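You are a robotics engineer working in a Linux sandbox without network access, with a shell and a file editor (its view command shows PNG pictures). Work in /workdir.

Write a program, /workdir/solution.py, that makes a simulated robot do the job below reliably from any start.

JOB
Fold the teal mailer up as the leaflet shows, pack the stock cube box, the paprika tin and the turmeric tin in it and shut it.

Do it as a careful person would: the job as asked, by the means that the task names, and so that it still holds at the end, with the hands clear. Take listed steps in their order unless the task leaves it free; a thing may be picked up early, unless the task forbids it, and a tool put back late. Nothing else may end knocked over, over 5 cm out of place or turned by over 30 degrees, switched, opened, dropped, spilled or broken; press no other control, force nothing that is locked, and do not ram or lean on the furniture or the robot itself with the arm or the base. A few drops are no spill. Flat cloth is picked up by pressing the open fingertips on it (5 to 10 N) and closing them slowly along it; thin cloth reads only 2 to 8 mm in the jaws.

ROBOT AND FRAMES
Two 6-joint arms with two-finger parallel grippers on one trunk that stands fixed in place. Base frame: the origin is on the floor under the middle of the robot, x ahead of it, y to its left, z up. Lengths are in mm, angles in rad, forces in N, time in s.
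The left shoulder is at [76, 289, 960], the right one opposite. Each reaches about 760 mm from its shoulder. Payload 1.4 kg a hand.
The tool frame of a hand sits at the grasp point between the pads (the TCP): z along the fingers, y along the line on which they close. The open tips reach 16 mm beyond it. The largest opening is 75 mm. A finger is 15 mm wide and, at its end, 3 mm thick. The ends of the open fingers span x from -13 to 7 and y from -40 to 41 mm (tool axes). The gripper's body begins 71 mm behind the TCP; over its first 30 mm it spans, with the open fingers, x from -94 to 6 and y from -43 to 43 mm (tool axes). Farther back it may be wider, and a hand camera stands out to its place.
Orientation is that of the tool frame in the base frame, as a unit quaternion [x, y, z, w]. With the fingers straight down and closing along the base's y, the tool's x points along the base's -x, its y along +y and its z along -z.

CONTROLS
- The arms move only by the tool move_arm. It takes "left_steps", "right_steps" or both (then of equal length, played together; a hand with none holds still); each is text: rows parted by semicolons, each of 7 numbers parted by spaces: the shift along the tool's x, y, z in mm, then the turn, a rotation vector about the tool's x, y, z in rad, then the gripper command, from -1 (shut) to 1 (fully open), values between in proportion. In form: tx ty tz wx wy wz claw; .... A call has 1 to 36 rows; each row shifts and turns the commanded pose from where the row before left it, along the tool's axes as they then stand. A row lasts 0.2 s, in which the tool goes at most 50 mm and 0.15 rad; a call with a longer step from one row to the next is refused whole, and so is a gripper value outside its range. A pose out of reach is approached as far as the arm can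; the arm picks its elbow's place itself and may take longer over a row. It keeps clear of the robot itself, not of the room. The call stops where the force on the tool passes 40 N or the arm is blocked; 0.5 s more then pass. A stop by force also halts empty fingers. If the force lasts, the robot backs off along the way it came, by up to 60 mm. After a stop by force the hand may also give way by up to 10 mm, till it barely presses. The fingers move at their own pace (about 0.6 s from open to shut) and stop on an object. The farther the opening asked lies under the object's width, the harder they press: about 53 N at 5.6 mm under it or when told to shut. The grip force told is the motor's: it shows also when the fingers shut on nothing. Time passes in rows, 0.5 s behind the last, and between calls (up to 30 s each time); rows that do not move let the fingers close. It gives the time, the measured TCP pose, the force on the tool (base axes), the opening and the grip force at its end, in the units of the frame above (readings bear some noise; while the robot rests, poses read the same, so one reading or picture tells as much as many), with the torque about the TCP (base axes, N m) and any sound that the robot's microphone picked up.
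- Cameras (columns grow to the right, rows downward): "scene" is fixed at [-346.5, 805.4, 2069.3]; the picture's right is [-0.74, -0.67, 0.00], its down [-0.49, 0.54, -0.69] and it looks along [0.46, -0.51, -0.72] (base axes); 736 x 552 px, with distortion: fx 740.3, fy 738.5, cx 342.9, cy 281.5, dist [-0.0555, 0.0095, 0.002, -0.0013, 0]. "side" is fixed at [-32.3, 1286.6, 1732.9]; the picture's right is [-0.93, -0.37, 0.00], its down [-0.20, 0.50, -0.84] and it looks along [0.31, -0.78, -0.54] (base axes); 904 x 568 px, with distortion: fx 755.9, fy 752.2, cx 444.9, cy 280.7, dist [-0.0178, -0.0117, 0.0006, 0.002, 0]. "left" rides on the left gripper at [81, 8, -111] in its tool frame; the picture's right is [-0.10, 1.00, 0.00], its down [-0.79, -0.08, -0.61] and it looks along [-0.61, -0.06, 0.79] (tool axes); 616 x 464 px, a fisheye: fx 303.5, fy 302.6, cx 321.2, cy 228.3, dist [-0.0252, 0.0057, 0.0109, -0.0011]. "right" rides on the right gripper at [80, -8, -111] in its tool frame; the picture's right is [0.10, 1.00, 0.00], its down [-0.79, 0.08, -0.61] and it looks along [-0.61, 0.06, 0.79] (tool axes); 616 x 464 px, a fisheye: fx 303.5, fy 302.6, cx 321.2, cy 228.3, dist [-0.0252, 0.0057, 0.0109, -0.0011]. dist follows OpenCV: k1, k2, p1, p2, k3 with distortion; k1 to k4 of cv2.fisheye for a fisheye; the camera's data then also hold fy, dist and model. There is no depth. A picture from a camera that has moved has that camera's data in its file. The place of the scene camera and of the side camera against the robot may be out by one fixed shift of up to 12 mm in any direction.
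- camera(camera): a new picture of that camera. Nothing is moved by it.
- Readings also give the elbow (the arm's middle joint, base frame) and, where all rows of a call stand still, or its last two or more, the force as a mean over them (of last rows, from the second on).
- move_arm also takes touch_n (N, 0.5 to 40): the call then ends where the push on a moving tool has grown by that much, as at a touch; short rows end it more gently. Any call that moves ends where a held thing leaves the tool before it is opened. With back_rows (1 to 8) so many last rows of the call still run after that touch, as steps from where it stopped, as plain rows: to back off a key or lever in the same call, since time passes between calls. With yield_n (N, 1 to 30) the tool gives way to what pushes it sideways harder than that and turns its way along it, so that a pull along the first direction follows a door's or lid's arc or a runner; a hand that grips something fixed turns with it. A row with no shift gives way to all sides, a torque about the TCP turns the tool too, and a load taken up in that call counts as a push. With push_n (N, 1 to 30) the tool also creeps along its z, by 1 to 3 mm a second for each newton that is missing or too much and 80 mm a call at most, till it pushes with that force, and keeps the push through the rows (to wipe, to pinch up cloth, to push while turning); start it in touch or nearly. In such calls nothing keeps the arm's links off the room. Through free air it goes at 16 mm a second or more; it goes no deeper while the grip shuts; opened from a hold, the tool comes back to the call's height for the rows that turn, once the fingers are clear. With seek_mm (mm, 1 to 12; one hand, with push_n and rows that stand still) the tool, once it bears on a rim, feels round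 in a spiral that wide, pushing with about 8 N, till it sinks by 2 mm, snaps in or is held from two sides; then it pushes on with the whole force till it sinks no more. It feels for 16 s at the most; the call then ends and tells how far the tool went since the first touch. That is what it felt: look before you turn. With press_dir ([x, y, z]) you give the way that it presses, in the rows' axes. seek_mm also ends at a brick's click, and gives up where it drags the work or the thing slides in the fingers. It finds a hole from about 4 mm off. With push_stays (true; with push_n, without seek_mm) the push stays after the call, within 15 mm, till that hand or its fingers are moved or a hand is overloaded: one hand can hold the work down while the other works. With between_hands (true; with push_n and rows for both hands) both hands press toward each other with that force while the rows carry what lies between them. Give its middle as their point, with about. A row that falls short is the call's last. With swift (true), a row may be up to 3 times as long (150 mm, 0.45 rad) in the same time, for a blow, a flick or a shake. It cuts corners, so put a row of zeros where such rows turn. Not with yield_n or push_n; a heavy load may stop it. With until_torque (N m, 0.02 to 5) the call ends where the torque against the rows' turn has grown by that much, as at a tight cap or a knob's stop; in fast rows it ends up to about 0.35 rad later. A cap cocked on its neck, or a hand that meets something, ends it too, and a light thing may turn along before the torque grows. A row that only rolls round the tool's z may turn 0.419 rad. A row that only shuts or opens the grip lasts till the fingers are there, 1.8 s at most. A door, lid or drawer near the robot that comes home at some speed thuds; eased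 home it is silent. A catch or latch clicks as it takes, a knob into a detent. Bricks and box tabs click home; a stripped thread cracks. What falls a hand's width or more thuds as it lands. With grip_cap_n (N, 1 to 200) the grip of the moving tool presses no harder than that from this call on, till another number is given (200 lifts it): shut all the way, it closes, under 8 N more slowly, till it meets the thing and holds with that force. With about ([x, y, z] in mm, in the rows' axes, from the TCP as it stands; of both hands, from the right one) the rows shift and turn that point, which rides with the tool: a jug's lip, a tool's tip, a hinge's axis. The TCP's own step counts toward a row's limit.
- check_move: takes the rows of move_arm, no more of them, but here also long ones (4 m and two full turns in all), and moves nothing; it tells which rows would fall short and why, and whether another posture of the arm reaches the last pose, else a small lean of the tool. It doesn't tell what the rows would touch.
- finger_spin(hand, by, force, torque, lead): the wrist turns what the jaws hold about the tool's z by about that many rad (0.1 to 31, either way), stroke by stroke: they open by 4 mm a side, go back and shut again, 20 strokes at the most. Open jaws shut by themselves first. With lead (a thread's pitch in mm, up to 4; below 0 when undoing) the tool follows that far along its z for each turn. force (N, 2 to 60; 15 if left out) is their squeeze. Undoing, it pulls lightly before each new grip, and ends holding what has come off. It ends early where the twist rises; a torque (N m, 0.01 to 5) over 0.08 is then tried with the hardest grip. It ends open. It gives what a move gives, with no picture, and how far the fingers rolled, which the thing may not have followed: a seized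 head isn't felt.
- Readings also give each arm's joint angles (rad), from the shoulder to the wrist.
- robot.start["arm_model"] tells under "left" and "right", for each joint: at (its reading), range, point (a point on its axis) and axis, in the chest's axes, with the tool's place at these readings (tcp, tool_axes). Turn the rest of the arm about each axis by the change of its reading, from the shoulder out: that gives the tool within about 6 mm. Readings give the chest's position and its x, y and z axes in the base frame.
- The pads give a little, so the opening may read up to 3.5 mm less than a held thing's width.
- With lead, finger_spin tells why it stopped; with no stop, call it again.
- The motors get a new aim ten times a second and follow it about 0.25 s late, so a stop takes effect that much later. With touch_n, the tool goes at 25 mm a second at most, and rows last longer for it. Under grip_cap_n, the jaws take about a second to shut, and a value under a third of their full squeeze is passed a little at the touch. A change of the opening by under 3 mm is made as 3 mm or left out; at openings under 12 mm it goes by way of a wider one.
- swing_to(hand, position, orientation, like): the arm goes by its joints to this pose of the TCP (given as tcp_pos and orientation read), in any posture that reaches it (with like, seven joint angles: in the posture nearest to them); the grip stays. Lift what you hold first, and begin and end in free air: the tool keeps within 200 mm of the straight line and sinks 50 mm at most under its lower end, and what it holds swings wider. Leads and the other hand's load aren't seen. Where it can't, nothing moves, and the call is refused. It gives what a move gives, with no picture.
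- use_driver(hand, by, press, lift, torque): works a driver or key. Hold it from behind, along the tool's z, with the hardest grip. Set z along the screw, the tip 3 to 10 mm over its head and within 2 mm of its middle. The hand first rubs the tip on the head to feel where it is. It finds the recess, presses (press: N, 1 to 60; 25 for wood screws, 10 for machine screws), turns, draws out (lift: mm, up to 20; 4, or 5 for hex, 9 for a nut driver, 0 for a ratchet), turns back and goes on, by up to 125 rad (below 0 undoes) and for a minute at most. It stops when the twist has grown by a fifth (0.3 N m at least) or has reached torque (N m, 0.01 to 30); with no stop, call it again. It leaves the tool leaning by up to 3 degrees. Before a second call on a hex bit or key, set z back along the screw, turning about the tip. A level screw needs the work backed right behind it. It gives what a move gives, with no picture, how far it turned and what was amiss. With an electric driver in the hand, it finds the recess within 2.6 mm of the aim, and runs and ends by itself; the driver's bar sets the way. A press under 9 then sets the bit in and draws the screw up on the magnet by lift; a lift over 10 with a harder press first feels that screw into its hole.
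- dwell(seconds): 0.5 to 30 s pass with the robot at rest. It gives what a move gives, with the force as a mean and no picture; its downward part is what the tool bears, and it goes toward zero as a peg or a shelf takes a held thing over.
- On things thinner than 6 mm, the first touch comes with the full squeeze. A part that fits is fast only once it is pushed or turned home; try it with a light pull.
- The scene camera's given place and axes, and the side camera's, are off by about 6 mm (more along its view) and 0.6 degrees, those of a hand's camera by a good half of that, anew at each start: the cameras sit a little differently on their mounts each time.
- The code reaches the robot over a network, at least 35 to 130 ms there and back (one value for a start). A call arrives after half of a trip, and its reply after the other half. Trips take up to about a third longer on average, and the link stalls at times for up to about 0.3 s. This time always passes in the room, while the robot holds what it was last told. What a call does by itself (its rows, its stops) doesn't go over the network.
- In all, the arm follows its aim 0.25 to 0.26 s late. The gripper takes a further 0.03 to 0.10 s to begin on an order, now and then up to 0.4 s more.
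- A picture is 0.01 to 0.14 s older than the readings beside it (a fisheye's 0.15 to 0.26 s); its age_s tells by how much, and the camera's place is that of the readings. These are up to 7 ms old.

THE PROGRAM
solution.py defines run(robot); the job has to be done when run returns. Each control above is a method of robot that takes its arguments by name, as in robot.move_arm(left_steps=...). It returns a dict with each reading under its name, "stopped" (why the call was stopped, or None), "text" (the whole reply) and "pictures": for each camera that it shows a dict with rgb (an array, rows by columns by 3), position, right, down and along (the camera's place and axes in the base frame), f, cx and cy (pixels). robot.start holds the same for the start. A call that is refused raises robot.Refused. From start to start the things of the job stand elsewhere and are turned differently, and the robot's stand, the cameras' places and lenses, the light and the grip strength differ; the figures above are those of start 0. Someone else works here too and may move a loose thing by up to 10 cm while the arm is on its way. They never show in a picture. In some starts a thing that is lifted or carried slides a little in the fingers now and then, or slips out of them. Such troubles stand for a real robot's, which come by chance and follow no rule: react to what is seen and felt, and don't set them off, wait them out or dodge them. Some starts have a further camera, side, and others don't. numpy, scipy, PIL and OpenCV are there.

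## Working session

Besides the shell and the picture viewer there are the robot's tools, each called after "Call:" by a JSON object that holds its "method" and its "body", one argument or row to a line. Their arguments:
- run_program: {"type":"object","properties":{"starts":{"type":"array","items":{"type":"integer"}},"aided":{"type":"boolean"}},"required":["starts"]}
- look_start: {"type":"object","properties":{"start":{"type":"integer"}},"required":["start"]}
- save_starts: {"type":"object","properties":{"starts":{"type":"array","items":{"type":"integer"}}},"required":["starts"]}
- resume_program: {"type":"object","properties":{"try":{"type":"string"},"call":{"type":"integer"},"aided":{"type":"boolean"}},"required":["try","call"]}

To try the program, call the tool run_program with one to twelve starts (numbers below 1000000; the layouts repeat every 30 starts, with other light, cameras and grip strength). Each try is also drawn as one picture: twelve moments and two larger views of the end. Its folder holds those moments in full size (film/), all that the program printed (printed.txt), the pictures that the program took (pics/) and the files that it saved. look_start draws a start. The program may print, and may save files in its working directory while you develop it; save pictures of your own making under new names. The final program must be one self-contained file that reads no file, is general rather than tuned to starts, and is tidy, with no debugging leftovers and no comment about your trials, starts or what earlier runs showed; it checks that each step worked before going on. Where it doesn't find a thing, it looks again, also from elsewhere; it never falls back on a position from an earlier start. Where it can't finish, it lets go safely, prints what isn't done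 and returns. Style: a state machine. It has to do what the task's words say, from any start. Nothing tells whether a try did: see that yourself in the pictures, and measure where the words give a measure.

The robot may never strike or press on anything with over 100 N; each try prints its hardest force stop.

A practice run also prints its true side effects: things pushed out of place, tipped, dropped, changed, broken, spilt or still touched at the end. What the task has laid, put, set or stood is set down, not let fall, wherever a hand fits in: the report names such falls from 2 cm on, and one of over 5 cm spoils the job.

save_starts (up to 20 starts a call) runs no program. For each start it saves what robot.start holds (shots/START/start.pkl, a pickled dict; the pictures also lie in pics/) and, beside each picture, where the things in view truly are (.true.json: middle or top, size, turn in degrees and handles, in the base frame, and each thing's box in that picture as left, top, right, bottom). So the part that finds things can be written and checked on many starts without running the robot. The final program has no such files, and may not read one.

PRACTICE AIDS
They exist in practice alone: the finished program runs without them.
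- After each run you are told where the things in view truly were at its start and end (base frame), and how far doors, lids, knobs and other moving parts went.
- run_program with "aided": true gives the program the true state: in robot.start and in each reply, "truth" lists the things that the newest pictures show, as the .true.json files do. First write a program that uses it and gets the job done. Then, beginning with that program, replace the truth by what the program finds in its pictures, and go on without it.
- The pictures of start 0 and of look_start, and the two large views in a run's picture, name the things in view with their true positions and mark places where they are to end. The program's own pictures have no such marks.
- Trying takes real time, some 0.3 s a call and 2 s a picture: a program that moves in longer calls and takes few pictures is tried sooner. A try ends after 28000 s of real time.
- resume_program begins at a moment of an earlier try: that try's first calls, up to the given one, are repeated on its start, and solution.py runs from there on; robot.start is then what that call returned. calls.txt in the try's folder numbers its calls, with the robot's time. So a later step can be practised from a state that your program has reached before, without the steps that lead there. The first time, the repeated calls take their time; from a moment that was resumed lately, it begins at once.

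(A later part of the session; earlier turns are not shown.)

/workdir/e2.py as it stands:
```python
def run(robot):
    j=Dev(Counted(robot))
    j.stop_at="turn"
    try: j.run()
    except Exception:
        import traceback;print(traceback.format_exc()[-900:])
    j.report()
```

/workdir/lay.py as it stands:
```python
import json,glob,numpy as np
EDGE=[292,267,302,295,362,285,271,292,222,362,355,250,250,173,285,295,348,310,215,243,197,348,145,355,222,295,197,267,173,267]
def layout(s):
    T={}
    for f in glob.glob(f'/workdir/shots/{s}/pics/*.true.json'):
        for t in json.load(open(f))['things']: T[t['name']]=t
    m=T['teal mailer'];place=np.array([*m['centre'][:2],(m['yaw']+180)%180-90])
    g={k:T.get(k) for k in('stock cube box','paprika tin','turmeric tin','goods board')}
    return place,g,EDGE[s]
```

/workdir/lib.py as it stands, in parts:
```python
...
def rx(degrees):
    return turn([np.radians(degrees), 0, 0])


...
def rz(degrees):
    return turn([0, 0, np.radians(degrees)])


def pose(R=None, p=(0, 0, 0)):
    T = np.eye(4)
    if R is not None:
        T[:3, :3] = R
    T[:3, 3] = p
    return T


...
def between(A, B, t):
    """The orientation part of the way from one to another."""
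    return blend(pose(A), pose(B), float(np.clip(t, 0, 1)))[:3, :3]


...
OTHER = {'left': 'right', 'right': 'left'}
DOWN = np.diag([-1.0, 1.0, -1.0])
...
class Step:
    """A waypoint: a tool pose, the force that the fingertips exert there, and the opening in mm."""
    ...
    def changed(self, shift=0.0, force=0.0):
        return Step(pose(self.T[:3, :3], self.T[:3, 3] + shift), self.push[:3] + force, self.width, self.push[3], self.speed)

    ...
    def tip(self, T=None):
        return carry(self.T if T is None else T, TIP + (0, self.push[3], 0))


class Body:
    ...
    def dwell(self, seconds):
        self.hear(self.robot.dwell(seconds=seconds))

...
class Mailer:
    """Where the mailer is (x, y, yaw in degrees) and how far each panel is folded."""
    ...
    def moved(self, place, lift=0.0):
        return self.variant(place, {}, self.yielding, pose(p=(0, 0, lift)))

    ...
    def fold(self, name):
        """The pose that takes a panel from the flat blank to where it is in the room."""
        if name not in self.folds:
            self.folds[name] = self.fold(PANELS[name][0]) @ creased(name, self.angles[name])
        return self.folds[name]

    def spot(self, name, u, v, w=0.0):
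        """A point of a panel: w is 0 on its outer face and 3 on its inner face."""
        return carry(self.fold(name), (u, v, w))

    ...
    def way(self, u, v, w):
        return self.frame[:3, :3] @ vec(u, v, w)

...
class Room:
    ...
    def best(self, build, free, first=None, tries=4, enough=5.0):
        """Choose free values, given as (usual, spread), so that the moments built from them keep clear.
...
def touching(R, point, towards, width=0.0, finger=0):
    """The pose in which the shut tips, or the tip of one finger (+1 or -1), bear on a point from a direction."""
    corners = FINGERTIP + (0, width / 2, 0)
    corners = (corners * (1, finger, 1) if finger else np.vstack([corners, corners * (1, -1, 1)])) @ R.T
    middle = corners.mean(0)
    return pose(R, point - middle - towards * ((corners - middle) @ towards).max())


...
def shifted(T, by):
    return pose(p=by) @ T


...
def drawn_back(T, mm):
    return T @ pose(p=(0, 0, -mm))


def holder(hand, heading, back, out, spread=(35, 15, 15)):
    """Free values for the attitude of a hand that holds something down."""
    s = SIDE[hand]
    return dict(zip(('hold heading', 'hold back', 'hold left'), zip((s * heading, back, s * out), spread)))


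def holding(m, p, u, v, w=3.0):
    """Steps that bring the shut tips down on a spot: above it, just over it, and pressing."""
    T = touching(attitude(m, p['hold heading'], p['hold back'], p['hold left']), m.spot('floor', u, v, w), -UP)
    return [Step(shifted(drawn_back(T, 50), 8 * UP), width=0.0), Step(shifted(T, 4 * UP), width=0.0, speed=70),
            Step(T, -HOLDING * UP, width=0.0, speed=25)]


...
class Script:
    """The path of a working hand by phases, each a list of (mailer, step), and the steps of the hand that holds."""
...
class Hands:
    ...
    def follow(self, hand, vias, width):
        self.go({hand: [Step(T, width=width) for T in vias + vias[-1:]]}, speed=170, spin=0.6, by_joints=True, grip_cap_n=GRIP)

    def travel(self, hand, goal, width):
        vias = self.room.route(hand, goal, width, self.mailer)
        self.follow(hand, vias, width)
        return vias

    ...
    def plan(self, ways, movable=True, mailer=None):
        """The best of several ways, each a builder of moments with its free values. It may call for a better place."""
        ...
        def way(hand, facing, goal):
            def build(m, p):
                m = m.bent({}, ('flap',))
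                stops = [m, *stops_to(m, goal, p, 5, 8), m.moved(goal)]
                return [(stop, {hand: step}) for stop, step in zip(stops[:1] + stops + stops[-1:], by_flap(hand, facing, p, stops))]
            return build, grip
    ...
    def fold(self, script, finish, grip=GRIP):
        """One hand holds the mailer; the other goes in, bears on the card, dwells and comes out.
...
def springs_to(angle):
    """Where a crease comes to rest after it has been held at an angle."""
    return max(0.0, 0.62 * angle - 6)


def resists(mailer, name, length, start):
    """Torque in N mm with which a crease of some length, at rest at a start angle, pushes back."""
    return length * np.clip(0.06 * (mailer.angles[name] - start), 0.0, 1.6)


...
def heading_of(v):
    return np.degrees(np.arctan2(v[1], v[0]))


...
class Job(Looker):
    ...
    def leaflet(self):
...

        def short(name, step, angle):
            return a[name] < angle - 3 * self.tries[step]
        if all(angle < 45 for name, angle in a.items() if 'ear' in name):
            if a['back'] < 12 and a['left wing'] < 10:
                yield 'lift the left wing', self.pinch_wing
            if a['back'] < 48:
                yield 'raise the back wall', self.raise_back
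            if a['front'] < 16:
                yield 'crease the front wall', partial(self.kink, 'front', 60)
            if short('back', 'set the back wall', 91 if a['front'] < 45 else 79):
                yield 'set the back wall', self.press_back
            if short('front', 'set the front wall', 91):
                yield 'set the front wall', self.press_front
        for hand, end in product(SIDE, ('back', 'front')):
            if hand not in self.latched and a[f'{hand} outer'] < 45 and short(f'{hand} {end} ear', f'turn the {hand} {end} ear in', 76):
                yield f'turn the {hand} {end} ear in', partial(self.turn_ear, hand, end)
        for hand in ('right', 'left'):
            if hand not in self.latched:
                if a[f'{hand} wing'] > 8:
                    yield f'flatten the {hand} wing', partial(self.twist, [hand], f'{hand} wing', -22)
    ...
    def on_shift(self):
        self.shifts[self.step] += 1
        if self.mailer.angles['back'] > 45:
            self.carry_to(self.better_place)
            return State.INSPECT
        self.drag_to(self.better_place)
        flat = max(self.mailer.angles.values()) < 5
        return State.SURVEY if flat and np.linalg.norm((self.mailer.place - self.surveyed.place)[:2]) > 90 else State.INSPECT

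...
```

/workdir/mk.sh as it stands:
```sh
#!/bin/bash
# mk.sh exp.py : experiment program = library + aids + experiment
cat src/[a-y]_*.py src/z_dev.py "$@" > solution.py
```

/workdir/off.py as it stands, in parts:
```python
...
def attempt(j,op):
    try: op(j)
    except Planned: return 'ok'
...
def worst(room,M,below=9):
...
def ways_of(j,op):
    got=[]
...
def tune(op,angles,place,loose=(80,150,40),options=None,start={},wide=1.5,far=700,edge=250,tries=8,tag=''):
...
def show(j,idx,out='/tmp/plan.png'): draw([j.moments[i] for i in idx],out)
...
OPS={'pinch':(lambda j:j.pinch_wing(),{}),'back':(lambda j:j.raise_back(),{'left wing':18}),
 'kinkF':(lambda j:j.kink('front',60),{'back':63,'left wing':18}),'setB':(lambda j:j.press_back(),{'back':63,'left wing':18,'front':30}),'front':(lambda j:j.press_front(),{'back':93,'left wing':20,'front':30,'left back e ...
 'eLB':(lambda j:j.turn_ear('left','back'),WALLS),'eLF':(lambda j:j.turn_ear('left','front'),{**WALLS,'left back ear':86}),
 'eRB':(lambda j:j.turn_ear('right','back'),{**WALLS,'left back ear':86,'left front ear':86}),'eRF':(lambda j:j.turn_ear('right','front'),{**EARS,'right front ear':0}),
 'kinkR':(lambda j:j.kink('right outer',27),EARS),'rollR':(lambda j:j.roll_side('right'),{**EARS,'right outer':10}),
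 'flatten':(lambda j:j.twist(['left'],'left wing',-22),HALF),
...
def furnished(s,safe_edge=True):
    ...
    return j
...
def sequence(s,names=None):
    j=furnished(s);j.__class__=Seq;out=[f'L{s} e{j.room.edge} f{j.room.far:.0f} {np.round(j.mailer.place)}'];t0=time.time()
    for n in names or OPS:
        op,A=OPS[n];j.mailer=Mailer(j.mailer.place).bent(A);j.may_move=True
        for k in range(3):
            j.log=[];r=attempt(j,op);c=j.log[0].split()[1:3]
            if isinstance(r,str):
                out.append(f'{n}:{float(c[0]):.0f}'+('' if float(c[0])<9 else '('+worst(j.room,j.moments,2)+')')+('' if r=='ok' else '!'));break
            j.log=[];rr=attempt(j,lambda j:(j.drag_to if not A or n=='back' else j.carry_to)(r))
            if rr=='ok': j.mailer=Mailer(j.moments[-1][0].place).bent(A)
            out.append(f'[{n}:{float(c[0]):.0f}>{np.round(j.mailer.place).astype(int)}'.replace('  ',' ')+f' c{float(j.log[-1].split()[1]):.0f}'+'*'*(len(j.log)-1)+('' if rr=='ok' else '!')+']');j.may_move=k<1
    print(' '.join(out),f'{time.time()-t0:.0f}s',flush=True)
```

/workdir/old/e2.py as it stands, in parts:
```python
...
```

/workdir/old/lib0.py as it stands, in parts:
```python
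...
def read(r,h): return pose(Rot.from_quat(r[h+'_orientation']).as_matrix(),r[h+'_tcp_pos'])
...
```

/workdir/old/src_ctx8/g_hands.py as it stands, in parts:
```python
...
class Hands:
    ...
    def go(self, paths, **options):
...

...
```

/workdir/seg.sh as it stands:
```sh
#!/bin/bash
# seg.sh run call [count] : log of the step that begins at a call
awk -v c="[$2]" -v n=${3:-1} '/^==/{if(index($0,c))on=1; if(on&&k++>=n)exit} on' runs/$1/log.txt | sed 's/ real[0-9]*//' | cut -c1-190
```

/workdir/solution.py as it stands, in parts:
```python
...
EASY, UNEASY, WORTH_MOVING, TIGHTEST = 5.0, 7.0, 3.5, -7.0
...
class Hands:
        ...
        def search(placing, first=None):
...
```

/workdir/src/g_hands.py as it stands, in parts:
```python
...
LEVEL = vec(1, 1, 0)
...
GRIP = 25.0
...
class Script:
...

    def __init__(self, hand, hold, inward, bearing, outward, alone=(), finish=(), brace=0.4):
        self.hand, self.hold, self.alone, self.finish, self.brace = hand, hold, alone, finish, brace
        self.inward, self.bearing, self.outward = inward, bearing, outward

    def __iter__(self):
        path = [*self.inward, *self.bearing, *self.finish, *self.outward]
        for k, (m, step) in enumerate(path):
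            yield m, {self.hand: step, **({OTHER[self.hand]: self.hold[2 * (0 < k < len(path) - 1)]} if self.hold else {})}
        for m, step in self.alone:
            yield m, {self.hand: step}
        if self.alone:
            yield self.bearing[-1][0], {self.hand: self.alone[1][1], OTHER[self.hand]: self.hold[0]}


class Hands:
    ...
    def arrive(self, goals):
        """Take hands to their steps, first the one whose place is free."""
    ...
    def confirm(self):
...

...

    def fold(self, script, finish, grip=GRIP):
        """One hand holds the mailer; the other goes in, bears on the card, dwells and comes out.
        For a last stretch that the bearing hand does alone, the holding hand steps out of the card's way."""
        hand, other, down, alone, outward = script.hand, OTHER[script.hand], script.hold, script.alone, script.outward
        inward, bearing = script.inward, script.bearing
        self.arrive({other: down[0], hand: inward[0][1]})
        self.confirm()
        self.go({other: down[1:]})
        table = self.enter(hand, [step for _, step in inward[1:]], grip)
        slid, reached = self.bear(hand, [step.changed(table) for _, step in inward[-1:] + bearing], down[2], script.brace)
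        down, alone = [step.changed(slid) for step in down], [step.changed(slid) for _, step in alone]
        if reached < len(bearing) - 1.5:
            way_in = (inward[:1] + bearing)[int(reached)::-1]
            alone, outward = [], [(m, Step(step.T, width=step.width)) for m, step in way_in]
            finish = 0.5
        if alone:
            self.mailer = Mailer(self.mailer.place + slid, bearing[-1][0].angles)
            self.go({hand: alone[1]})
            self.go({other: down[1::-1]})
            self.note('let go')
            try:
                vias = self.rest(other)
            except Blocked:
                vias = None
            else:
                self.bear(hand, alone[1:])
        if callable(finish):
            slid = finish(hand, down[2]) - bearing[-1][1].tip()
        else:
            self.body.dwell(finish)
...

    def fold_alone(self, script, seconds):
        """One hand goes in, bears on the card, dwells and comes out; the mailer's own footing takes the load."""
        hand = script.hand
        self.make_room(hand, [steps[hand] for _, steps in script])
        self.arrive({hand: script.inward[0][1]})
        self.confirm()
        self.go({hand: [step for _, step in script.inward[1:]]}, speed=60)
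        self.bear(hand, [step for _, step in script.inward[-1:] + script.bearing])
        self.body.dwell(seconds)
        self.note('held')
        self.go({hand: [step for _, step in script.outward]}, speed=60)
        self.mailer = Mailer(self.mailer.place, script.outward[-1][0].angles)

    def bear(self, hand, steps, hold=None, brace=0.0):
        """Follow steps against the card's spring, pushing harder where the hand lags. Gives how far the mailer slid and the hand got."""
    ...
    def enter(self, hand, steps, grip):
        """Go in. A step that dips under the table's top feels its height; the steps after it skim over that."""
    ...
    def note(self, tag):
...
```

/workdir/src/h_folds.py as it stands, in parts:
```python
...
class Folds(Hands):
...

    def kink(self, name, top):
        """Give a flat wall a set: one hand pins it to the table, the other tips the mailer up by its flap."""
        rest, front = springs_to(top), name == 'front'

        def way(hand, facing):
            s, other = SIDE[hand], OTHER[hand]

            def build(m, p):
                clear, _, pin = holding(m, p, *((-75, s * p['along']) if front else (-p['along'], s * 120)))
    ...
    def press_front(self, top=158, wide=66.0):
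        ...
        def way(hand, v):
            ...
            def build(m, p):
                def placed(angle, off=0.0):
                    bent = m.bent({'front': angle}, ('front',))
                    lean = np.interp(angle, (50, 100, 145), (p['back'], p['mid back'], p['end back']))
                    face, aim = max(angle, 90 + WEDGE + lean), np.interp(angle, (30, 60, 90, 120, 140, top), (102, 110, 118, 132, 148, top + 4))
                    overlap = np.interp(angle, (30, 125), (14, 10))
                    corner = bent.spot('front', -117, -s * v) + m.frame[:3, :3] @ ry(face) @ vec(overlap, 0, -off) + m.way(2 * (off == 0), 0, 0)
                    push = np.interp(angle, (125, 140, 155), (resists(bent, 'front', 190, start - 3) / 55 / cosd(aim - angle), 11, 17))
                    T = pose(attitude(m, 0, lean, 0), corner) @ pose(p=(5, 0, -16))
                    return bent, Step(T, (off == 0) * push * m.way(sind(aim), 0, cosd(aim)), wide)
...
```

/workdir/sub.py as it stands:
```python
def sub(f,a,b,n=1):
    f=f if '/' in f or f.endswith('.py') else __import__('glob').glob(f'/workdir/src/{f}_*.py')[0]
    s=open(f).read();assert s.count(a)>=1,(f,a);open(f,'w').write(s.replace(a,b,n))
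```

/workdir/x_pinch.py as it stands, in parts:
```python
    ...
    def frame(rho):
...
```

```bash
cd /workdir && ./seg.sh 096_start37 192 | cut -c1-120; ./seg.sh 088_start32 227 | cut -c1-120
```

```text
== set the back wall [192] t375
  plan 0.9 m6.9 66 -15 -2 46 16 5 24 94 -46 -8
  confirmed 0.74 [-1 0.6 0.1]
  1.0 lag[5 -1 -0] P[-2 0 1] H15 s1 M(424,53,16) B=84 wL=26
  2.0 lag[9 1 -2] P[-3 0 1] H15 s1 B=96
  3.0 lag[4 1 -2] P[-3 0 -1] H15 s1 B=106
  4.0 lag[4 0 1] P[-3 0 -2] H14 s1 B=120
  5.0 lag[6 1 -0] P[-3 0 -3] H15 s1 B=131
  6.0 lag[1 2 -4] P[-2 0 -4] H16 s1 B=134 lid=-5 wL=25
  let go M(425,53,17) B=138 eLB=-7 lid=-6 wL=21
  1.0 lag[2 1 -5] P[-1 0 -13] H0 s0 B=145 eLB=-18
  2.0 lag[-3 2 -12] P[-1 0 -17] H1 s0 B=148 eLB=-24
  2.0 lag[-1 -11 19] P[-1 0 -18] H1 s0 M(344,28,48) B=85 eLB=-5 eRB=-5
  held B=84
  1.0 lag[0 -12 13] P[0 0 -4] H1 s0
  1.4 lag[0 -5 6] P[0 -2 -2] H0 s0
  2.4 lag[0 -1 3] P[0 -2 -1] H0 s0
  3.0 lag[0 1 -0] P[0 -2 -0] H0 s0
  back M(380,48,760,52,t18) B=69 oL=3 oR=3 lid=20 wL=22
  judged 0.73 after 4 M(379,48,51) B=65 lid=6 wL=27
  SEEN (376.1,48.8,50.0) F=24 B=64 lid=6 flap=2 eRF=1 eLB=-5 eRB=-5 oL=-1 oR=-1 tL=2 tR=1 iR=1 wL=27 ERR(1,-1,0) 
== set the back wall [227] t439
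  plan 1.3 m6.5 54 70 -18 -1 46 16 5 26 95 -45 -13
  confirmed 0.74 [0.3 1.2 0.2]
  1.0 lag[4 6 2] P[-3 -2 1] H15 s1 B=83
  2.0 lag[5 3 -0] P[-4 1 1] H14 s1 B=95
  3.0 lag[3 0 2] P[-4 1 -0] H15 s0 B=107
  4.0 lag[4 -1 3] P[-4 1 -1] H14 s0 M(359,125,-10) B=121
  5.0 lag[7 0 1] P[-3 1 -2] H15 s0 B=132 wL=31
  6.0 lag[3 2 -2] P[-2 0 -3] H14 s0 B=135 lid=-2 wL=25
  let go M(358,125,-10) B=137 eLB=-4 lid=-5 wL=28
  1.0 lag[0 0 -6] P[-1 0 -13] H1 s0 B=143 eLB=-11
  1.9 lag[-3 1 -13] P[-1 0 -17] H1 s0 B=145 eLB=-18
  2.0 lag[-2 0 -12] P[-1 0 -18] H2 s0 B=148 eLB=-24
  2.0 lag[-1 1 -11] P[-2 0 -20] H0 s0 B=149 eLB=-28
  2.0 lag[-1 1 -11] P[-2 0 -21] H0 s0 B=150 eLB=-32
  2.0 lag[0 2 -9] P[-2 0 -21] H0 s0 B=151 eLB=-38 eRB=-38
  2.0 lag[1 1 -8] P[-2 1 -22] H0 s0 B=153 eLB=-44 eRB=-44
  2.0 lag[2 1 -6] P[-1 1 -22] H1 s0 B=156 eLB=-52 eRB=-52
  held M(357,125,-10) B=155 eLB=-53 eRB=-56
  1.0 lag[6 0 0] P[0 0 -4] H0 s0 B=150 eLB=-45 eRB=-46
  2.0 lag[0 0 4] P[0 0 -3] H1 s0 M(342,128,742,-5) B=115 eLB=-29 eRB=-31
  3.0 lag[0 -1 4] P[0 0 -2] H1 s0 M(336,128,-2) B=94
  back
  judged 0.79 after 1 M(337,128,-2)
  SEEN (345.8,125.4,-2.8) F=25 B=93 eLF=1 eLB=-28 eRB=-30 oL=-1 oR=-1 tL=1 tR=-1 iL=1 iR=3 wL=29 wR=1 ERR(3,-1,-0) 
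```

```bash
cd /workdir && cat src/[a-y]_*.py > lib.py && cat > /tmp/t1.py <<'EOF'
exec(open('/workdir/off.py').read())
def press_back(self, top=156):
        start, soft = self.mailer.angles['back'], ('left back ear', 'left wing')
        def build(m, p):
            def lying(lean, skew):
                return m.frame[:3, :3] @ rz(-skew) @ rx(-lean) @ rz(p['roll']) @ DOWN
            first, last, bearing = lying(p['lean'], p['skew']), lying(p['end lean'], p['end skew']), []
            for angle, r in ((start, 85), (72, 83), (86, 76), (102, 66), (115, 57), (126, 52), (136, 51), (146, 51), (top, 51)):
                bent = m.bent({'back': angle, 'lid': 0.1 * max(0, r - 58) - 1.5 * max(0, angle - p['give'])}, soft + ('lid',) * (r > 58))
                T = touching(between(first, last, (angle - 80) / 50), bent.spot('lid' if r > 58 else 'back', 59 + r, 66), bent.inward('back'))
                push = resists(bent, 'back', 190, start - 14) / r * bent.inward('back') if angle < 140 else m.way(-4, 0, -11 if angle < 150 else -17)
                if angle > start + 6 or not bearing:
                    bearing.append((bent, Step(T, push, 0.0)))
            near = shifted(bearing[0][1].T, -24 * m.inward('back'))
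            inward = [(m.bent({}, soft), Step(T, width=0.0)) for T in (drawn_back(near, 100), near)]
            rest = m.bent({'back': springs_to(top)}, soft)
            clear = touching(first, rest.spot('back', 59 + 80, 70, -18), rest.inward('back'))
            outward = [(rest, Step(drawn_back(clear, mm), width=0.0)) for mm in (0, 100)]
            return Script('left', holding(m, p, p['hold u'], 66 - p['apart']), inward, bearing, outward)
        free = {'lean': (66, 6), 'skew': (-16, 6), 'roll': (-2, 6), 'end lean': (48, 8), 'end skew': (14, 8),
                'hold u': (-60, 25), 'apart': (30, 15), 'give': (146, 5), **holder('right', -96, -47, 13, (20, 8, 14))}
        self.fold(self.plan([(build, free)]), 14)
for place,loose in (((420,60,0),(50,120,25)),((420,200,0),(50,20,25)),((400,200,-20),(1,1,1)),((400,100,20),(1,1,1))):
    j=tune(press_back,{'back':60,'left wing':25},place,loose,wide=1,tries=3,far=690)
show(j,[5,9,10])
EOF
timeout 550 python3 /tmp/t1.py
```

```text
 way0 cost 0.8 m4.9 1s lean=68 skew=-14 roll=-2 end lean=46 end skew=16 hold u=-64 apart=27 give=144 hold heading=96 hold back=-46 hold left=-13 x=433 y=61 yaw=-6 | l:joint=8@0 l:card=5@1
 way0 cost 3.2 m-1.1 6s lean=68 skew=-17 roll=-3 end lean=47 end skew=15 hold u=-70 apart=27 give=143 hold heading=91 hold back=-44 hold left=-13 x=441 y=191 yaw=2 | l:joint=-1@0 l:card=4@1 r:card=8@9
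 way0 cost 656.2 m-29.0 5s lean=69 skew=-35 roll=9 end lean=32 end skew=17 hold u=36 apart=110 give=150 hold heading=45 hold back=-48 hold left=-13 x=401 y=199 yaw=-23 | l:joint=-14@7 l:card=-2@1 r:table=3@1 r:card=-29@7
 way0 cost 3.2 m5.4 3s lean=69 skew=-15 roll=-3 end lean=46 end skew=16 hold u=-64 apart=39 give=140 hold heading=98 hold back=-36 hold left=-16 x=400 y=100 yaw=20 | l:card=5@1 r:card=6@9
```

```bash
cd /workdir && python3 - <<'EOF'
from sub import sub
import re
s=open('src/h_folds.py').read()
a=s.index("    def press_back(");b=s.index("    def kink(")
new='''    def press_back(self, top=158):
        """Bend the back wall far over, so that it stays upright. The lid comes to lean on the hand that holds the front."""
        start, soft = self.mailer.angles['back'], ('left back ear', 'left wing')
        foremost = -105 if self.mailer.angles['front'] < 10 else -42

        def build(m, p):
            def lying(lean, skew):
                return m.frame[:3, :3] @ rz(-skew) @ rx(-lean) @ rz(p['roll']) @ DOWN
            first, last, bearing = lying(p['lean'], p['skew']), lying(p['end lean'], p['end skew']), []
            for angle, r in ((start, 85), (72, 83), (86, 76), (102, 66), (115, 57), (126, 52), (136, 51), (146, 51), (top, 51)):
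                bent = m.bent({'back': angle, 'lid': 0.1 * max(0, r - 58) - 1.5 * max(0, angle - p['give'])}, soft + ('lid',) * (r > 58))
                T = touching(between(first, last, (angle - 80) / 50), bent.spot('lid' if r > 58 else 'back', 59 + r, 66), bent.inward('back'))
                push = (resists(bent, 'back', 190, start - 14) / r * bent.inward('back') if angle < 140 else
                        m.way(-5, 0, -np.interp(angle, (146, top), (13, 16))))
                if angle > start + 6 or not bearing:
                    bearing.append((bent, Step(T, push, 0.0)))
            near = shifted(bearing[0][1].T, -24 * m.inward('back'))
            inward = [(m.bent({}, soft), Step(T, width=0.0)) for T in (drawn_back(near, 100), near)]
            rest = m.bent({'back': springs_to(top)}, soft)
            outward = [(bent, Step(step.T, 0.3 * step.push[:3], 0.0)) for bent, step in bearing[-2::-1]
                       if bent.angles['back'] > rest.angles['back']]
            clear = touching(first, rest.spot('back', 59 + 80, 70, -18), rest.inward('back'))
            outward += [(rest, Step(drawn_back(clear, mm), width=0.0)) for mm in (0, 100)]
            return Script('left', holding(m, p, max(foremost, p['hold u']), 66 - p['apart']), inward, bearing, outward)
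        free = {'lean': (67, 6), 'skew': (-15, 6), 'roll': (-2, 6), 'end lean': (47, 8), 'end skew': (15, 8), 'give': (147, 4),
                'hold u': (foremost + 18, 16), 'apart': (28, 13), **holder('right', -95, -45, 13, (20, 8, 14))}
        self.fold(self.plan([(build, free)]), 14)

'''
open('src/h_folds.py','w').write(s[:a]+new+s[b:])
sub('g',"def __init__(self, hand, hold, inward, bearing, outward, alone=(), finish=(), brace=0.4):\n        self.hand, self.hold, self.alone, self.finish, self.brace = hand, hold, alone, finish, brace",
 "def __init__(self, hand, hold, inward, bearing, outward, finish=(), brace=0.4):\n        self.hand, self.hold, self.finish, self.brace = hand, hold, finish, brace")
sub('g','''        for m, step in self.alone:
            yield m, {self.hand: step}
        if self.alone:
            yield self.bearing[-1][0], {self.hand: self.alone[1][1], OTHER[self.hand]: self.hold[0]}
''','')
s=open('src/g_hands.py').read()
a=s.index("    def fold(self, script");b=s.index("    def fold_alone(")
new='''    def fold(self, script, finish, grip=GRIP):
        """One hand holds the mailer; the other goes in, bears on the card, dwells and comes out."""
        hand, other, down = script.hand, OTHER[script.hand], script.hold
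        inward, bearing, outward = script.inward, script.bearing, script.outward
        self.arrive({other: down[0], hand: inward[0][1]})
        self.confirm()
        self.go({other: down[1:]})
        table = self.enter(hand, [step for _, step in inward[1:]], grip)
        slid, reached = self.bear(hand, [step.changed(table) for _, step in inward[-1:] + bearing], down[2], script.brace)
        down = [step.changed(slid) for step in down]
        if reached < len(bearing) - 1.5:
            outward = [(m, Step(step.T, width=step.width)) for m, step in (inward[:1] + bearing)[int(reached)::-1]]
        elif callable(finish):
            slid = finish(hand, down[2]) - bearing[-1][1].tip()
        else:
            self.body.dwell(finish)
        self.note('held')
        self.go({hand: [step.changed(slid) for _, step in outward], other: down[2]}, speed=70)
        self.go({other: down[1::-1]})
        self.mailer = Mailer(outward[-1][0].place + slid * LEVEL, outward[-1][0].angles)

'''
open('src/g_hands.py','w').write(s[:a]+new+s[b:])
# order
sub('m','''            if a['front'] < 16:
                yield 'crease the front wall', partial(self.kink, 'front', 60)
            if short('back', 'set the back wall', 91 if a['front'] < 45 else 79):
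                yield 'set the back wall', self.press_back
''','''            if short('back', 'set the back wall', 90 if a['front'] < 45 else 79):
                yield 'set the back wall', self.press_back
            if a['front'] < 16:
                yield 'crease the front wall', partial(self.kink, 'front', 65)
''')
sub('m',"if self.mailer.angles['back'] > 45:","if self.mailer.angles['back'] > 70:")
# press_front tweaks
sub('h',"(102, 110, 118, 132, 148, top + 4))","(102, 110, 116, 122, 135, top))")
sub('h',"m.way(2 * (off == 0), 0, 0)","m.way(np.interp(angle, (80, 125), (2, 9)) * (off == 0), 0, 0)")
sub('off.py',""" 'kinkF':(lambda j:j.kink('front',60),{'back':63,'left wing':18}),'setB':(lambda j:j.press_back(),{'back':63,'left wing':18,'front':30}),""",
 """ 'setB':(lambda j:j.press_back(),{'back':60,'left wing':25}),'kinkF':(lambda j:j.kink('front',65),{'back':91,'left wing':25,'left back ear':-30,'right back ear':-30}),""")
sub('off.py',"if not A or n=='back' else","if A.get('back',0)<70 else")
EOF
grep -n "follow(\|travel(\|self.rest(" src/*.py; sed -n 1,200p src/l_look.py
```

```text
src/g_hands.py:131:    def follow(self, hand, vias, width):
src/g_hands.py:134:    def travel(self, hand, goal, width):
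src/g_hands.py:136:        self.follow(hand, vias, width)
src/g_hands.py:142:        return self.travel(hand, pose(rz(-45 * s) @ ry(-5) @ DOWN, place), 0.0)
src/g_hands.py:152:            self.rest(OTHER[order[0]])
src/g_hands.py:155:                self.travel(hand, goals[hand].T, goals[hand].width)
src/g_hands.py:157:                self.rest(OTHER[hand])
src/g_hands.py:158:                self.travel(hand, goals[hand].T, goals[hand].width)
src/g_hands.py:160:                    self.travel(order[0], goals[order[0]].T, goals[order[0]].width)
src/g_hands.py:164:            self.rest(OTHER[hand])
src/l_look.py:47:                self.rest(hand)
src/l_look.py:136:                    self.travel('right', step.T, step.width)


# ---------------------------------------------------------------- looking

def lookout(hand, target, heading, elevation, distance):
    """The step in which a hand's camera has a target in plain view above the fingertips."""
    camera = target - distance * rz(heading) @ vec(cosd(elevation), 0, -sind(elevation))
    return Step(pose(leaning(heading, 76 - elevation), camera) @ pose(p=-MOUNTS[hand][:3, 3]), width=75.0)


def share_in_view(camera, place):
    """How much of the flat blank's outline a hand's camera would see above the fingers."""
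    x, y, z = carry(inverse(camera) @ frame_of(place), outline_points()[0]).T
    return np.mean((np.abs(np.arctan2(x, z)) < 0.9) & (np.abs(np.arctan2(y, z) + 0.2) < 0.55))


class Looker(Packer):
    """Finds the mailer and the goods, and keeps track of them."""

    def __init__(self, body):
        super().__init__(body)
        self.fixed = {name: None for name in ('scene', 'side') if name in body.robot.start['pictures']}
        self.last_seen = self.surveyed = None
        self.latched = set()

    def view(self, camera):
        view = self.body.look(camera)
        if self.fixed.get(camera) is not None:
            view.pose = self.fixed[camera]
        for hand, arm in self.body.arms.items():
            centres = carry(arm.stand(arm.errors), balls(arm.chain, (arm.q + arm.errors[:6])[None], np.array([arm.width]))[0])
            if hand != camera:
                view.hide(centres, RADII + 6)
            else:
                finger = np.vstack([FINGERTIP, FINGER_SKIN]) + (0, arm.width / 2, 0)
                for part in (finger, finger * (1, -1, 1), PALM * (1, 1.7, 1)):
                    view.hide_solid(carry(arm.now, part))
        if camera in self.fixed:
            view.hide_solid(block((0, TRUNK_FRONT), (-400, 400), (TRUNK_HIGH - 40, TRUNK_HIGH)))
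        if self.taken_at is not None:
            view.hide(self.body['right'].now[None, :3, 3], [48])
        return view

    def park(self):
        for hand in SIDE if self.mailer else ():
            if self.body[hand].now[2, 3] < TABLE + 68:
                self.rest(hand)
        self.go({hand: [Step(pose(DOWN, (270, 400 * s, 950)), width=75.0)] for hand, s in SIDE.items()}, speed=200, by_joints=True)

    def locate_blank(self):
        """The blank's rough place from the fixed cameras, or else from the hands' cameras."""
        views = [self.view(name) for name in self.fixed]
        place, share = find_blank(views)
        for hand, s in SIDE.items():
            if share < 0.8:
                self.go({hand: lookout(hand, vec(460, 100 * s, TABLE), -35 * s, 55, 450)}, speed=200, by_joints=True)
                views.append(self.view(hand))
                self.park()
                place, share = find_blank(views)
        if share < 0.8:
            raise Trouble('the flat mailer is nowhere to be seen')
        return place, views

    def study_blank(self, hand, place):
        """Pictures of the blank from many attitudes of a hand, each with the camera's pose over the blank. They also show the camera's mount."""
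        arm, s, rng, middle = self.body[hand], SIDE[hand], np.random.default_rng(1), vec(*place[:2], TABLE)
        near = middle + (arm.chain.shoulder - middle) * LEVEL * max(0, 1 - 560 / np.linalg.norm((middle - arm.chain.shoulder) * LEVEL))
        poses = [lookout(hand, middle + 60 * UP, heading * s, 55, 400).T for heading in (-60, -35)]
        poses += [pose(leaning(rng.uniform(-70, 70) + 10 - 20 * s, rng.uniform(-15, 40)) @ rx(rng.uniform(-25, 25)),
                       near + rng.uniform((-60, -120, 70), (90, 120, 130))) for _ in range(400)]
        poses = [T for T in poses if share_in_view(T @ arm.mount, place) > 0.4]
        poses = [T for T in poses if leeway(arm.joints_for(T)) > 0.12][:10]
        shots, mounts = [], []
        while poses:
            T = poses.pop(np.argmin([np.abs(arm.joints_for(T) - arm.q).max() for T in poses]))
            self.go({hand: [T, T]}, speed=200, spin=0.7, by_joints=True)
            view = self.view(hand)
            seen = find_blank([view], place[2] + np.arange(-9, 10, 3))[0]
            camera, weight, count = camera_over_blank(view, inverse(frame_of(seen)) @ view.pose)
            shots += [(view, camera, weight)] * (count > 60)
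            mounts.append(find_mount(view, MOUNTS[hand]))
        mounts = [mount for mount in mounts if mount is not None]
        if len(shots) < 6 or not mounts:
            raise Trouble(f'the {hand} camera sees too little of the mailer')
        arm.mount = MOUNTS[hand] @ nudge(np.median(mounts, 0))
        self.park()
        return shots

    def survey(self):
        """The flat blank is the ruler by which both arms and all cameras are set right."""
        self.park()
        place, _ = self.locate_blank()
        shots = self.study_blank('left', place) + self.study_blank('right', place)
        after, views = self.locate_blank()
        if np.linalg.norm(after - place) > 9:
            raise Moved('the mailer has moved')
        place, misfit = calibrate(self.body, shots, place)
        self.note(f'calibrated {place} {np.round(misfit).astype(int)}')
        for view in views[:len(self.fixed)]:
            camera, _, count = camera_over_blank(view, inverse(frame_of(find_blank([view], [place[2]])[0])) @ view.pose)
            if count > 120:
                self.fixed[view.name] = frame_of(place) @ camera
        self.mailer = self.last_seen = self.surveyed = Mailer(place)
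        if self.room.board is None:
            self.room.edge, self.room.far = self.mailer.cloud[:, 0].min() + 10, max(self.mailer.cloud[:, 0].max() + 10, 650)
            self.search_goods(GOODS)
            self.room.board = BOARD.at(pose(self.goods[BOX].T[:3, :3], self.goods['paprika tin'].T[:3, 3] - 16 * UP))

    def support(self, spot):
        """The height of what lies under a point of the map."""
        point = vec(*spot, TABLE + 6)
        return TABLE + (3 if self.mailer.holds(point) else 12 if not self.room.board or self.room.board.gap(point) < 0 else 0)

    def trusted(self):
        return [self.view(name) for name, camera in self.fixed.items() if camera is not None]

    def track_good(self, name, views):
        """Find a thing where it was, or else anywhere in reach. Tells whether it was seen."""
        share, T = fit_good(views, name, self.goods[name].T[:3, 3]) if name in self.goods else (0, None)
        if share < 0.5:
            reach = np.linalg.norm(MAP - self.body['right'].chain.shoulder[:2], axis=2) < 760
            T = find_good(views, name, reach & (MAP[..., 0] > self.room.edge - 60), self.support)
        if T is not None:
            self.goods[name] = GOODS[name].at(T)
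        return T is not None

    def search_goods(self, names):
        """Look for things with the right hand's camera from one place after another till all are found."""
        names, shoulder = list(names), self.body['right'].chain.shoulder
        targets = [self.goods[name].T[:3, 3] for name in names if name in self.goods][:1]
        for target in targets + [vec(x, y, TABLE) for x, y in ((480, -200), (420, 40), (420, -380), (600, -60))]:
            if names:
                step = lookout('right', target, heading_of(target - shoulder), 58, 360)
                try:
                    self.make_room('right', [step])
                    self.travel('right', step.T, step.width)
                except Blocked:
                    continue
                views = [self.view('right')] + self.trusted()
                names = [name for name in names if not self.track_good(name, views)]
        if names:
            raise Trouble(f'the {names[0]} is nowhere to be seen')

    def sight_good(self, name):
        if not self.track_good(name, [self.view('right')]):
            raise Moved(f'the {name} is not under the hand')
        return self.goods[name].T

    def inspect(self):
        """Look at the mailer with both hands from its front corners, and at the goods."""
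        m, self.room.in_hand = self.mailer, None
        target = m.spot('floor', 25, 0, 25 + 55 * sind(m.angles['back']) * cosd(m.angles['lid']))

        def build(p):
            return [(m, {hand: lookout(hand, target, 0.5 * m.place[2] - s * p[hand], p['elevation'], p['distance']) for hand, s in SIDE.items()})]
        free = {'left': (48, 10), 'right': (48, 10), 'elevation': (54, 4), 'distance': (400, 30)}
        self.arrive(build(self.room.best(build, free)[2])[0][1])
        views = [self.view(hand) for hand in SIDE] + self.trusted()
        self.perceive(views)
        return [name for name in GOODS if not self.track_good(name, views)]

    def judge(self, views):
        """The state of the mailer that the pictures bear out best. The search begins with what is expected, and widens."""
        expected, near, far = self.mailer, vec(15, 15, 6), vec(60, 60, 15)
        known = {name: expected.angles[name] for hand in self.latched for name in NAMES if re.match(f'{hand} (top|inner|.*ear)', name)}
        before = expected.bent({**self.last_seen.angles, **known})
        starts = [(expected, near), (before, near), (expected, far), (before, far)]
        starts += [(before.bent({name: angle}), near * 2) for name, angle in product(('back', 'lid'), (75, 50, 25, 0, 90))]
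        found = []
        for start, spread in starts:
            fit = Fit(views, start, known)
            fit.slide(spread)
            fit.settle()
            found.append((fit.share(), mailer_of(fit.state)))
            if found[-1][0] > 0.64:
                break
        share, mailer = max(found, key=lambda end: end[0])
        self.note(f'judged {share:.2f} after {len(found)}')
        if share < 0.4:
            raise Trouble('the mailer is not to be made out')
        return mailer

    def perceive(self, views):
        """Take in the mailer as it is seen. What lies in it has moved with it."""
        self.mailer = self.judge(views)
        motion = self.mailer.frame @ inverse(self.last_seen.frame)
        self.goods.update({name: thing.at(motion @ thing.T) for name, thing in self.goods.items() if self.last_seen.holds(thing.T[:3, 3])})
        self.latched = {hand for hand in self.latched if self.mailer.angles[f'{hand} outer'] > 70}
        self.last_seen = self.mailer

    def confirm(self):
        """Make sure that the mailer still lies where the hands have come for it."""
        self.compare([self.view(hand) for hand in SIDE] + self.trusted()[:1])

    def compare(self, views):
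        fit = Fit(views, self.mailer, NAMES)
        fit.polish((10, 6, 4, 3))
        self.note(f'confirmed {fit.share():.2f} {(fit.state - fit.expected)[:3]}')
        if fit.share() < 0.25 or np.linalg.norm((fit.state - fit.expected)[:3] * (1, 1, 1.5)) > 6:
            raise Moved('the mailer has moved')
```

```bash
cd /workdir && python3 - <<'EOF'
from sub import sub
sub('g','''    def follow(self, hand, vias, width):
        self.go({hand: [Step(T, width=width) for T in vias + vias[-1:]]}, speed=170, spin=0.6, by_joints=True, grip_cap_n=GRIP)

''','')
sub('g','''        self.follow(hand, vias, width)
        return vias
''','''        self.go({hand: [Step(T, width=width) for T in vias + vias[-1:]]}, speed=170, spin=0.6, by_joints=True, grip_cap_n=GRIP)
''')
sub('g',"        return self.travel(hand, pose(rz(-45","        self.travel(hand, pose(rz(-45")
EOF
cat src/[a-y]_*.py > lib.py; cat > /tmp/t2.py <<'EOF'
import sys
exec(open('/workdir/off.py').read())
for s in map(int,sys.argv[1:]): sequence(s,['pinch','back','setB','kinkF','front'])
EOF
export OMP_NUM_THREADS=1 OPENBLAS_NUM_THREADS=1; (timeout 560 python3 /tmp/t2.py 16 4 13 7 14 > /tmp/a.txt 2>&1 &  timeout 560 python3 /tmp/t2.py 20 9 2 26 15 > /tmp/b.txt 2>&1; wait); cat /tmp/a.txt /tmp/b.txt
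```

```text
L16 e381 f786 [491. 245.   2.] [pinch:7>[410 171 -10] c2] pinch:1 back:1 setB:58(l:card=2@1) [kinkF:827>[466 227 -10] c3] kinkF:0 [front:181>[440 192 -13] c12*] [front:41>[422 168 -14] c11] front:4 85s
L4 e387 f799 [502. 274.  -5.] [pinch:43337>[421 200  9] c1] pinch:0 back:0 [setB:75>[474 210 10] c4] setB:2 kinkF:5 [front:234>[424 151 -27] c10] front:1 43s
L13 e192 f650 [337. 221. -25.] [pinch:27>[340 194 -12] c0] pinch:1 back:1 [setB:79>[441 230 11] c1] setB:2 kinkF:2 [front:205>[421 221 -21] c2] front:4 44s
L7 e299 f736 [440.  37.  22.] pinch:0 back:0 setB:1 kinkF:0 front:1 7s
L14 e308 f751 [479. 175. -40.] [pinch:1689>[421 103  1] c0] pinch:0 back:0 setB:2 kinkF:2 [front:11>[427 96 -13] c0] front:2 24s
L20 e217 f658 [403. 194.  47.] [pinch:15>[377 103  0] c1] pinch:2 back:2 [setB:8>[438 104 -4] c0] setB:1 kinkF:1 [front:10>[433 82 -12] c0] front:2 24s
L9 e356 f770 [472. 160.   6.] pinch:0 back:0 setB:0 kinkF:0 [front:184>[421 86 -10] c0] front:2 15s
L2 e317 f739 [439. 197.  10.] pinch:0 back:0 setB:1 kinkF:3 [front:84>[410 167 -20] c1] front:1 16s
L26 e202 f650 [318. -35.  -6.] [pinch:6>[363 36  1] c0] pinch:0 back:0 [setB:15>[436 45 -6] c0] setB:1 kinkF:1 front:3 13s
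L15 e352 f752 [459. 252.   0.] pinch:4 back:4 [setB:12>[435 92 -8] c0] setB:2 kinkF:0 front:2 23s
```

```bash
cd /workdir && cat > /tmp/t3.py <<'EOF'
exec(open('/workdir/off.py').read())
j=furnished(16);print(j.room.board.T[:2,3],heading_of(j.room.board.T[:3,0]),layout(16)[2])
j.mailer=Mailer((410,171,-10)).bent(OPS['setB'][1])
print(attempt(j,OPS['setB'][0]),worst(j.room,j.moments))
(build,free),=ways_of(j,OPS['setB'][0]);m=j.mailer
for pl in ((480,230,0),(490,245,10),(470,220,10),(480,220,20),(480,225,-10)):
    mm=m.moved(pl);c,g,p=j.room.best(lambda p:build(mm,p),free);print(pl,round(c,1),worst(j.room,build(mm,p)))
EOF
export OMP_NUM_THREADS=1 OPENBLAS_NUM_THREADS=1; timeout 560 python3 /tmp/t3.py
```

```text
[576. -98.] -11.0 348
   plan 55.7 m-0.2 66 -23 -1 42 14 143 -33 7 97 -48 -24
   plan there 7.9 m0.8 66 -22 1 41 10 145 -69 43 112 -47 -23 466 225 3
[466.2 224.7   3.1] l:card=2@1 r:card=-0@9 r:edge=3@1 arms=4@0
(480, 230, 0) 12.9 l:joint=-1@0 l:card=-1@1
(490, 245, 10) 2.5 l:joint=8@0 l:card=2@1
(470, 220, 10) 12.2 l:joint=9@0 l:card=4@1 berth=3@0
(480, 220, 20) 0.8 l:card=6@1
(480, 225, -10) 70.3 l:joint=2@7 l:card=-3@1 r:table=6@1 r:card=5@9
```

```bash
cd /workdir && python3 - <<'EOF'
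from sub import sub
sub('g','''            if there[0] > 2 * EASY:
                there = min(there, search(placing, dict(zip(placing, m.place))), key=lambda way: way[0])
''','''            for aside in ((0, 0, 0), (60, 50, 20), (10, 50, -20)):
                if there[0] > 2 * EASY:
                    there = min(there, search(placing, dict(zip(placing, m.place + aside))), key=lambda way: way[0])
''')
EOF
./mk.sh x_dev.py e2.py; python3 -c "import ast;ast.parse(open('solution.py').read())"
```

```text
(no output)
```

Call:
{"method": "run_program", "body": {
  "starts": [37,46],
  "aided": true
}}

```text
start 37: the program ran to its end; ended at 392 s after 208 calls; force stops 0; side effects: none; picture: runs/097_start37/film.png
truly, at the start (base frame, mm): teal mailer middle [440.0, 37.0, 741.0], turned -68.0 degrees; stock cube box middle [542.0, -317.0, 762.0], turned -112.0 degrees; teal mailer inside top [444.0, 39.0, 743.0], turned -68.0 degrees; paprika tin middle [464.0, -285.0, 762.0], turned -112.0 degrees; turmeric tin middle [385.0, -253.0, 762.0], turned -112.0 degrees; teal mailer front wall middle [359.0, 4.0, 741.0], turned to 0.0 degrees (shut 90.0, open 0.0); goods board middle [464.0, -285.0, 746.0], turned -112.0 degrees; teal mailer left front ear middle [314.0, 116.0, 741.0], turned to -0.0 degrees (shut 90.0, open 0.0); teal mailer right front ear middle [406.0, -108.0, 741.0], turned to -0.0 degrees (shut 90.0, open 0.0); teal mailer left outer wall middle [392.0, 155.0, 741.0], turned to -0.0 degrees (shut 90.0, open 0.0); teal mailer left wall top middle [379.0, 185.0, 741.0], turned to 0.0 degrees (shut 90.0, open 0.0); teal mailer left inner wall middle [367.0, 215.0, 741.0], turned to 0.0 degrees (shut 90.0, open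 0.0); teal mailer right outer wall middle [488.0, -81.0, 741.0], turned to -0.0 degrees (shut 90.0, open 0.0); teal mailer right inner wall middle [513.0, -140.0, 741.0], turned to 0.0 degrees (shut 90.0, open 0.0); teal mailer back wall middle [522.0, 71.0, 741.0], turned to -0.0 degrees (shut 90.0, open 0.0); teal mailer right wall top middle [501.0, -111.0, 741.0], turned to 0.0 degrees (shut 90.0, open 0.0)
truly, at the end (base frame, mm): teal mailer middle [455.0, 44.0, 741.0], turned -70.0 degrees; stock cube box middle [542.0, -317.0, 762.0], turned -112.0 degrees; teal mailer inside top [459.0, 45.0, 743.0], turned -70.0 degrees; paprika tin middle [464.0, -285.0, 762.0], turned -112.0 degrees; turmeric tin middle [385.0, -253.0, 762.0], turned -112.0 degrees; teal mailer tuck flap middle [507.0, 63.0, 940.0], turned to 0.3 degrees (shut 90.0, open 0.0); teal mailer left lid wing middle [463.0, 160.0, 858.0], turned to 26.8 degrees (shut 90.0, open 0.0); teal mailer right lid wing middle [546.0, -38.0, 858.0], turned to 0.2 degrees (shut 90.0, open 0.0); teal mailer lid middle [509.0, 63.0, 857.0], turned to 0.7 degrees (shut 90.0, open 0.0); teal mailer left front ear middle [348.0, 127.0, 771.0], turned to -39.7 degrees (shut 90.0, open 0.0); teal mailer right front ear middle [427.0, -89.0, 771.0], turned to -39.7 degrees (shut 90.0, open 0.0); teal mailer front wall middle [403.0, 25.0, 770.0], turned to 95.8 degrees (shut 90.0, open 0.0); teal mailer left back ear middle [481.0, 179.0, 769.0], turned to -28.0 degrees (shut 90.0, open 0.0); teal mailer left outer wall middle [412.0, 164.0, 742.0], turned to 0.0 degrees (shut 90.0, open 0.0); teal mailer left wall top middle [400.0, 194.0, 742.0], turned to -0.0 degrees (shut 90.0, open 0.0); teal mailer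 back wall middle [510.0, 64.0, 771.0], turned to 90.8 degrees (shut 90.0, open 0.0)
truly, parts that move: teal mailer front wall turns from 90 (shut) to 0 (open) degrees: 0 at the start, 0 to 160.5 on the way, 95.8 at the end; teal mailer left front ear turns from 90 (shut) to 0 (open) degrees: -0 at the start, -71.6 to -0 on the way, -39.7 at the end; teal mailer right front ear turns from 90 (shut) to 0 (open) degrees: -0 at the start, -71.6 to 0.3 on the way, -39.7 at the end; teal mailer left outer wall turns from 90 (shut) to 0 (open) degrees: -0 at the start, -0 to -0 on the way, 0 at the end; teal mailer left wall top turns from 90 (shut) to 0 (open) degrees: 0 at the start, 0 to 0 on the way, -0 at the end; teal mailer left inner wall turns from 90 (shut) to 0 (open) degrees: 0 at the start, 0 to 0 on the way, -0 at the end; teal mailer right outer wall turns from 90 (shut) to 0 (open) degrees: -0 at the start, -0 to 0.9 on the way, 0 at the end; teal mailer right inner wall turns from 90 (shut) to 0 (open) degrees: 0 at the start, 0 to 0 on the way, -0 at the end
{'lift the left wing': 2} shifts 0 mishaps 0 end at turn the left back ear in (453.2,43.4,19.7) F=95 B=91 flap=1 eLF=-39 eRF=-39 eLB=-28 eRB=-29 oL=-1 oR=-1 tR=1 iL=2 iR=2 wL=27

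start 46: the program ran to its end; ended at 423 s after 227 calls; force stops 0; side effects: none; picture: runs/097_start46/film.png
truly, at the start (base frame, mm): teal mailer middle [491.0, 245.0, 741.0], turned -88.0 degrees; stock cube box middle [659.0, -113.0, 762.0], turned -101.0 degrees; teal mailer inside top [495.0, 245.0, 743.0], turned -88.0 degrees; paprika tin middle [576.0, -98.0, 762.0], turned -101.0 degrees; turmeric tin middle [492.0, -82.0, 762.0], turned -101.0 degrees; teal mailer right front ear middle [408.0, 121.0, 741.0], turned to -0.0 degrees (shut 90.0, open 0.0); teal mailer front wall middle [403.0, 242.0, 741.0], turned to 0.0 degrees (shut 90.0, open 0.0); teal mailer right outer wall middle [495.0, 117.0, 741.0], turned to -0.0 degrees (shut 90.0, open 0.0); teal mailer right wall top middle [496.0, 85.0, 741.0], turned to 0.0 degrees (shut 90.0, open 0.0); teal mailer right inner wall middle [497.0, 53.0, 741.0], turned to 0.0 degrees (shut 90.0, open 0.0); teal mailer left front ear middle [400.0, 363.0, 741.0], turned to -0.0 degrees (shut 90.0, open 0.0); teal mailer left outer wall middle [487.0, 372.0, 741.0], turned to -0.0 degrees (shut 90.0, open 0.0); teal mailer right back ear middle [581.0, 127.0, 741.0], turned to 0.0 degrees (shut 90.0, open 0.0); teal mailer back wall middle [579.0, 248.0, 741.0], turned to -0.0 degrees (shut 90.0, open 0.0); teal mailer left wall top middle [486.0, 405.0, 741.0], turned to 0.0 degrees (shut 90.0, open 0.0); teal mailer left inner wall middle [485.0, 436.0, 741.0], turned to 0.0 degrees (shut 90.0, open 0.0)
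truly, at the end (base frame, mm): teal mailer middle [421.0, 122.0, 741.0], turned -120.0 degrees; stock cube box middle [657.0, -116.0, 762.0], turned -97.0 degrees; teal mailer inside top [424.0, 120.0, 743.0], turned -120.0 degrees; paprika tin middle [573.0, -105.0, 762.0], turned -98.0 degrees; turmeric tin middle [489.0, -93.0, 762.0], turned -98.0 degrees; teal mailer tuck flap middle [468.0, 95.0, 940.0], turned to 1.4 degrees (shut 90.0, open 0.0); teal mailer right lid wing middle [416.0, 0.0, 858.0], turned to 0.1 degrees (shut 90.0, open 0.0); teal mailer left lid wing middle [516.0, 190.0, 858.0], turned to 23.1 degrees (shut 90.0, open 0.0); teal mailer lid middle [470.0, 93.0, 857.0], turned to 1.0 degrees (shut 90.0, open 0.0); teal mailer left front ear middle [415.0, 258.0, 771.0], turned to -39.0 degrees (shut 90.0, open 0.0); teal mailer right front ear middle [300.0, 58.0, 771.0], turned to -39.0 degrees (shut 90.0, open 0.0); teal mailer front wall middle [372.0, 150.0, 770.0], turned to 95.6 degrees (shut 90.0, open 0.0); teal mailer right back ear middle [425.0, -16.0, 769.0], turned to -31.4 degrees (shut 90.0, open 0.0); teal mailer right outer wall middle [357.0, 11.0, 742.0], turned to 0.0 degrees (shut 90.0, open 0.0); teal mailer right wall top middle [341.0, -17.0, 742.0], turned to 0.3 degrees (shut 90.0, open 0.0); teal mailer back wall middle [472.0, 93.0, 771.0], turned to 90.4 degrees (shut 90.0, open 0.0)
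truly, parts that move: teal mailer right front ear turns from 90 (shut) to 0 (open) degrees: -0 at the start, -70 to -0 on the way, -39 at the end; teal mailer front wall turns from 90 (shut) to 0 (open) degrees: 0 at the start, 0 to 160 on the way, 95.6 at the end; teal mailer right outer wall turns from 90 (shut) to 0 (open) degrees: -0 at the start, -0 to 0.5 on the way, 0 at the end; teal mailer right wall top turns from 90 (shut) to 0 (open) degrees: 0 at the start, 0 to 0.3 on the way, 0.3 at the end; teal mailer right inner wall turns from 90 (shut) to 0 (open) degrees: 0 at the start, 0 to 0.1 on the way, 0 at the end; teal mailer left front ear turns from 90 (shut) to 0 (open) degrees: -0 at the start, -70 to 0.4 on the way, -39 at the end; teal mailer left outer wall turns from 90 (shut) to 0 (open) degrees: -0 at the start, -0 to 1 on the way, 0 at the end; teal mailer right back ear turns from 90 (shut) to 0 (open) degrees: 0 at the start, -31.5 to 0 on the way, -31.4 at the end
{} shifts 2 mishaps 0 end at turn the left back ear in (416.4,126.2,-29.3) F=94 B=91 flap=2 eLF=-38 eRF=-38 eLB=-30 eRB=-31 oL=-2 oR=-1 tL=1 tR=-1 iL=2 iR=5 wL=23
```

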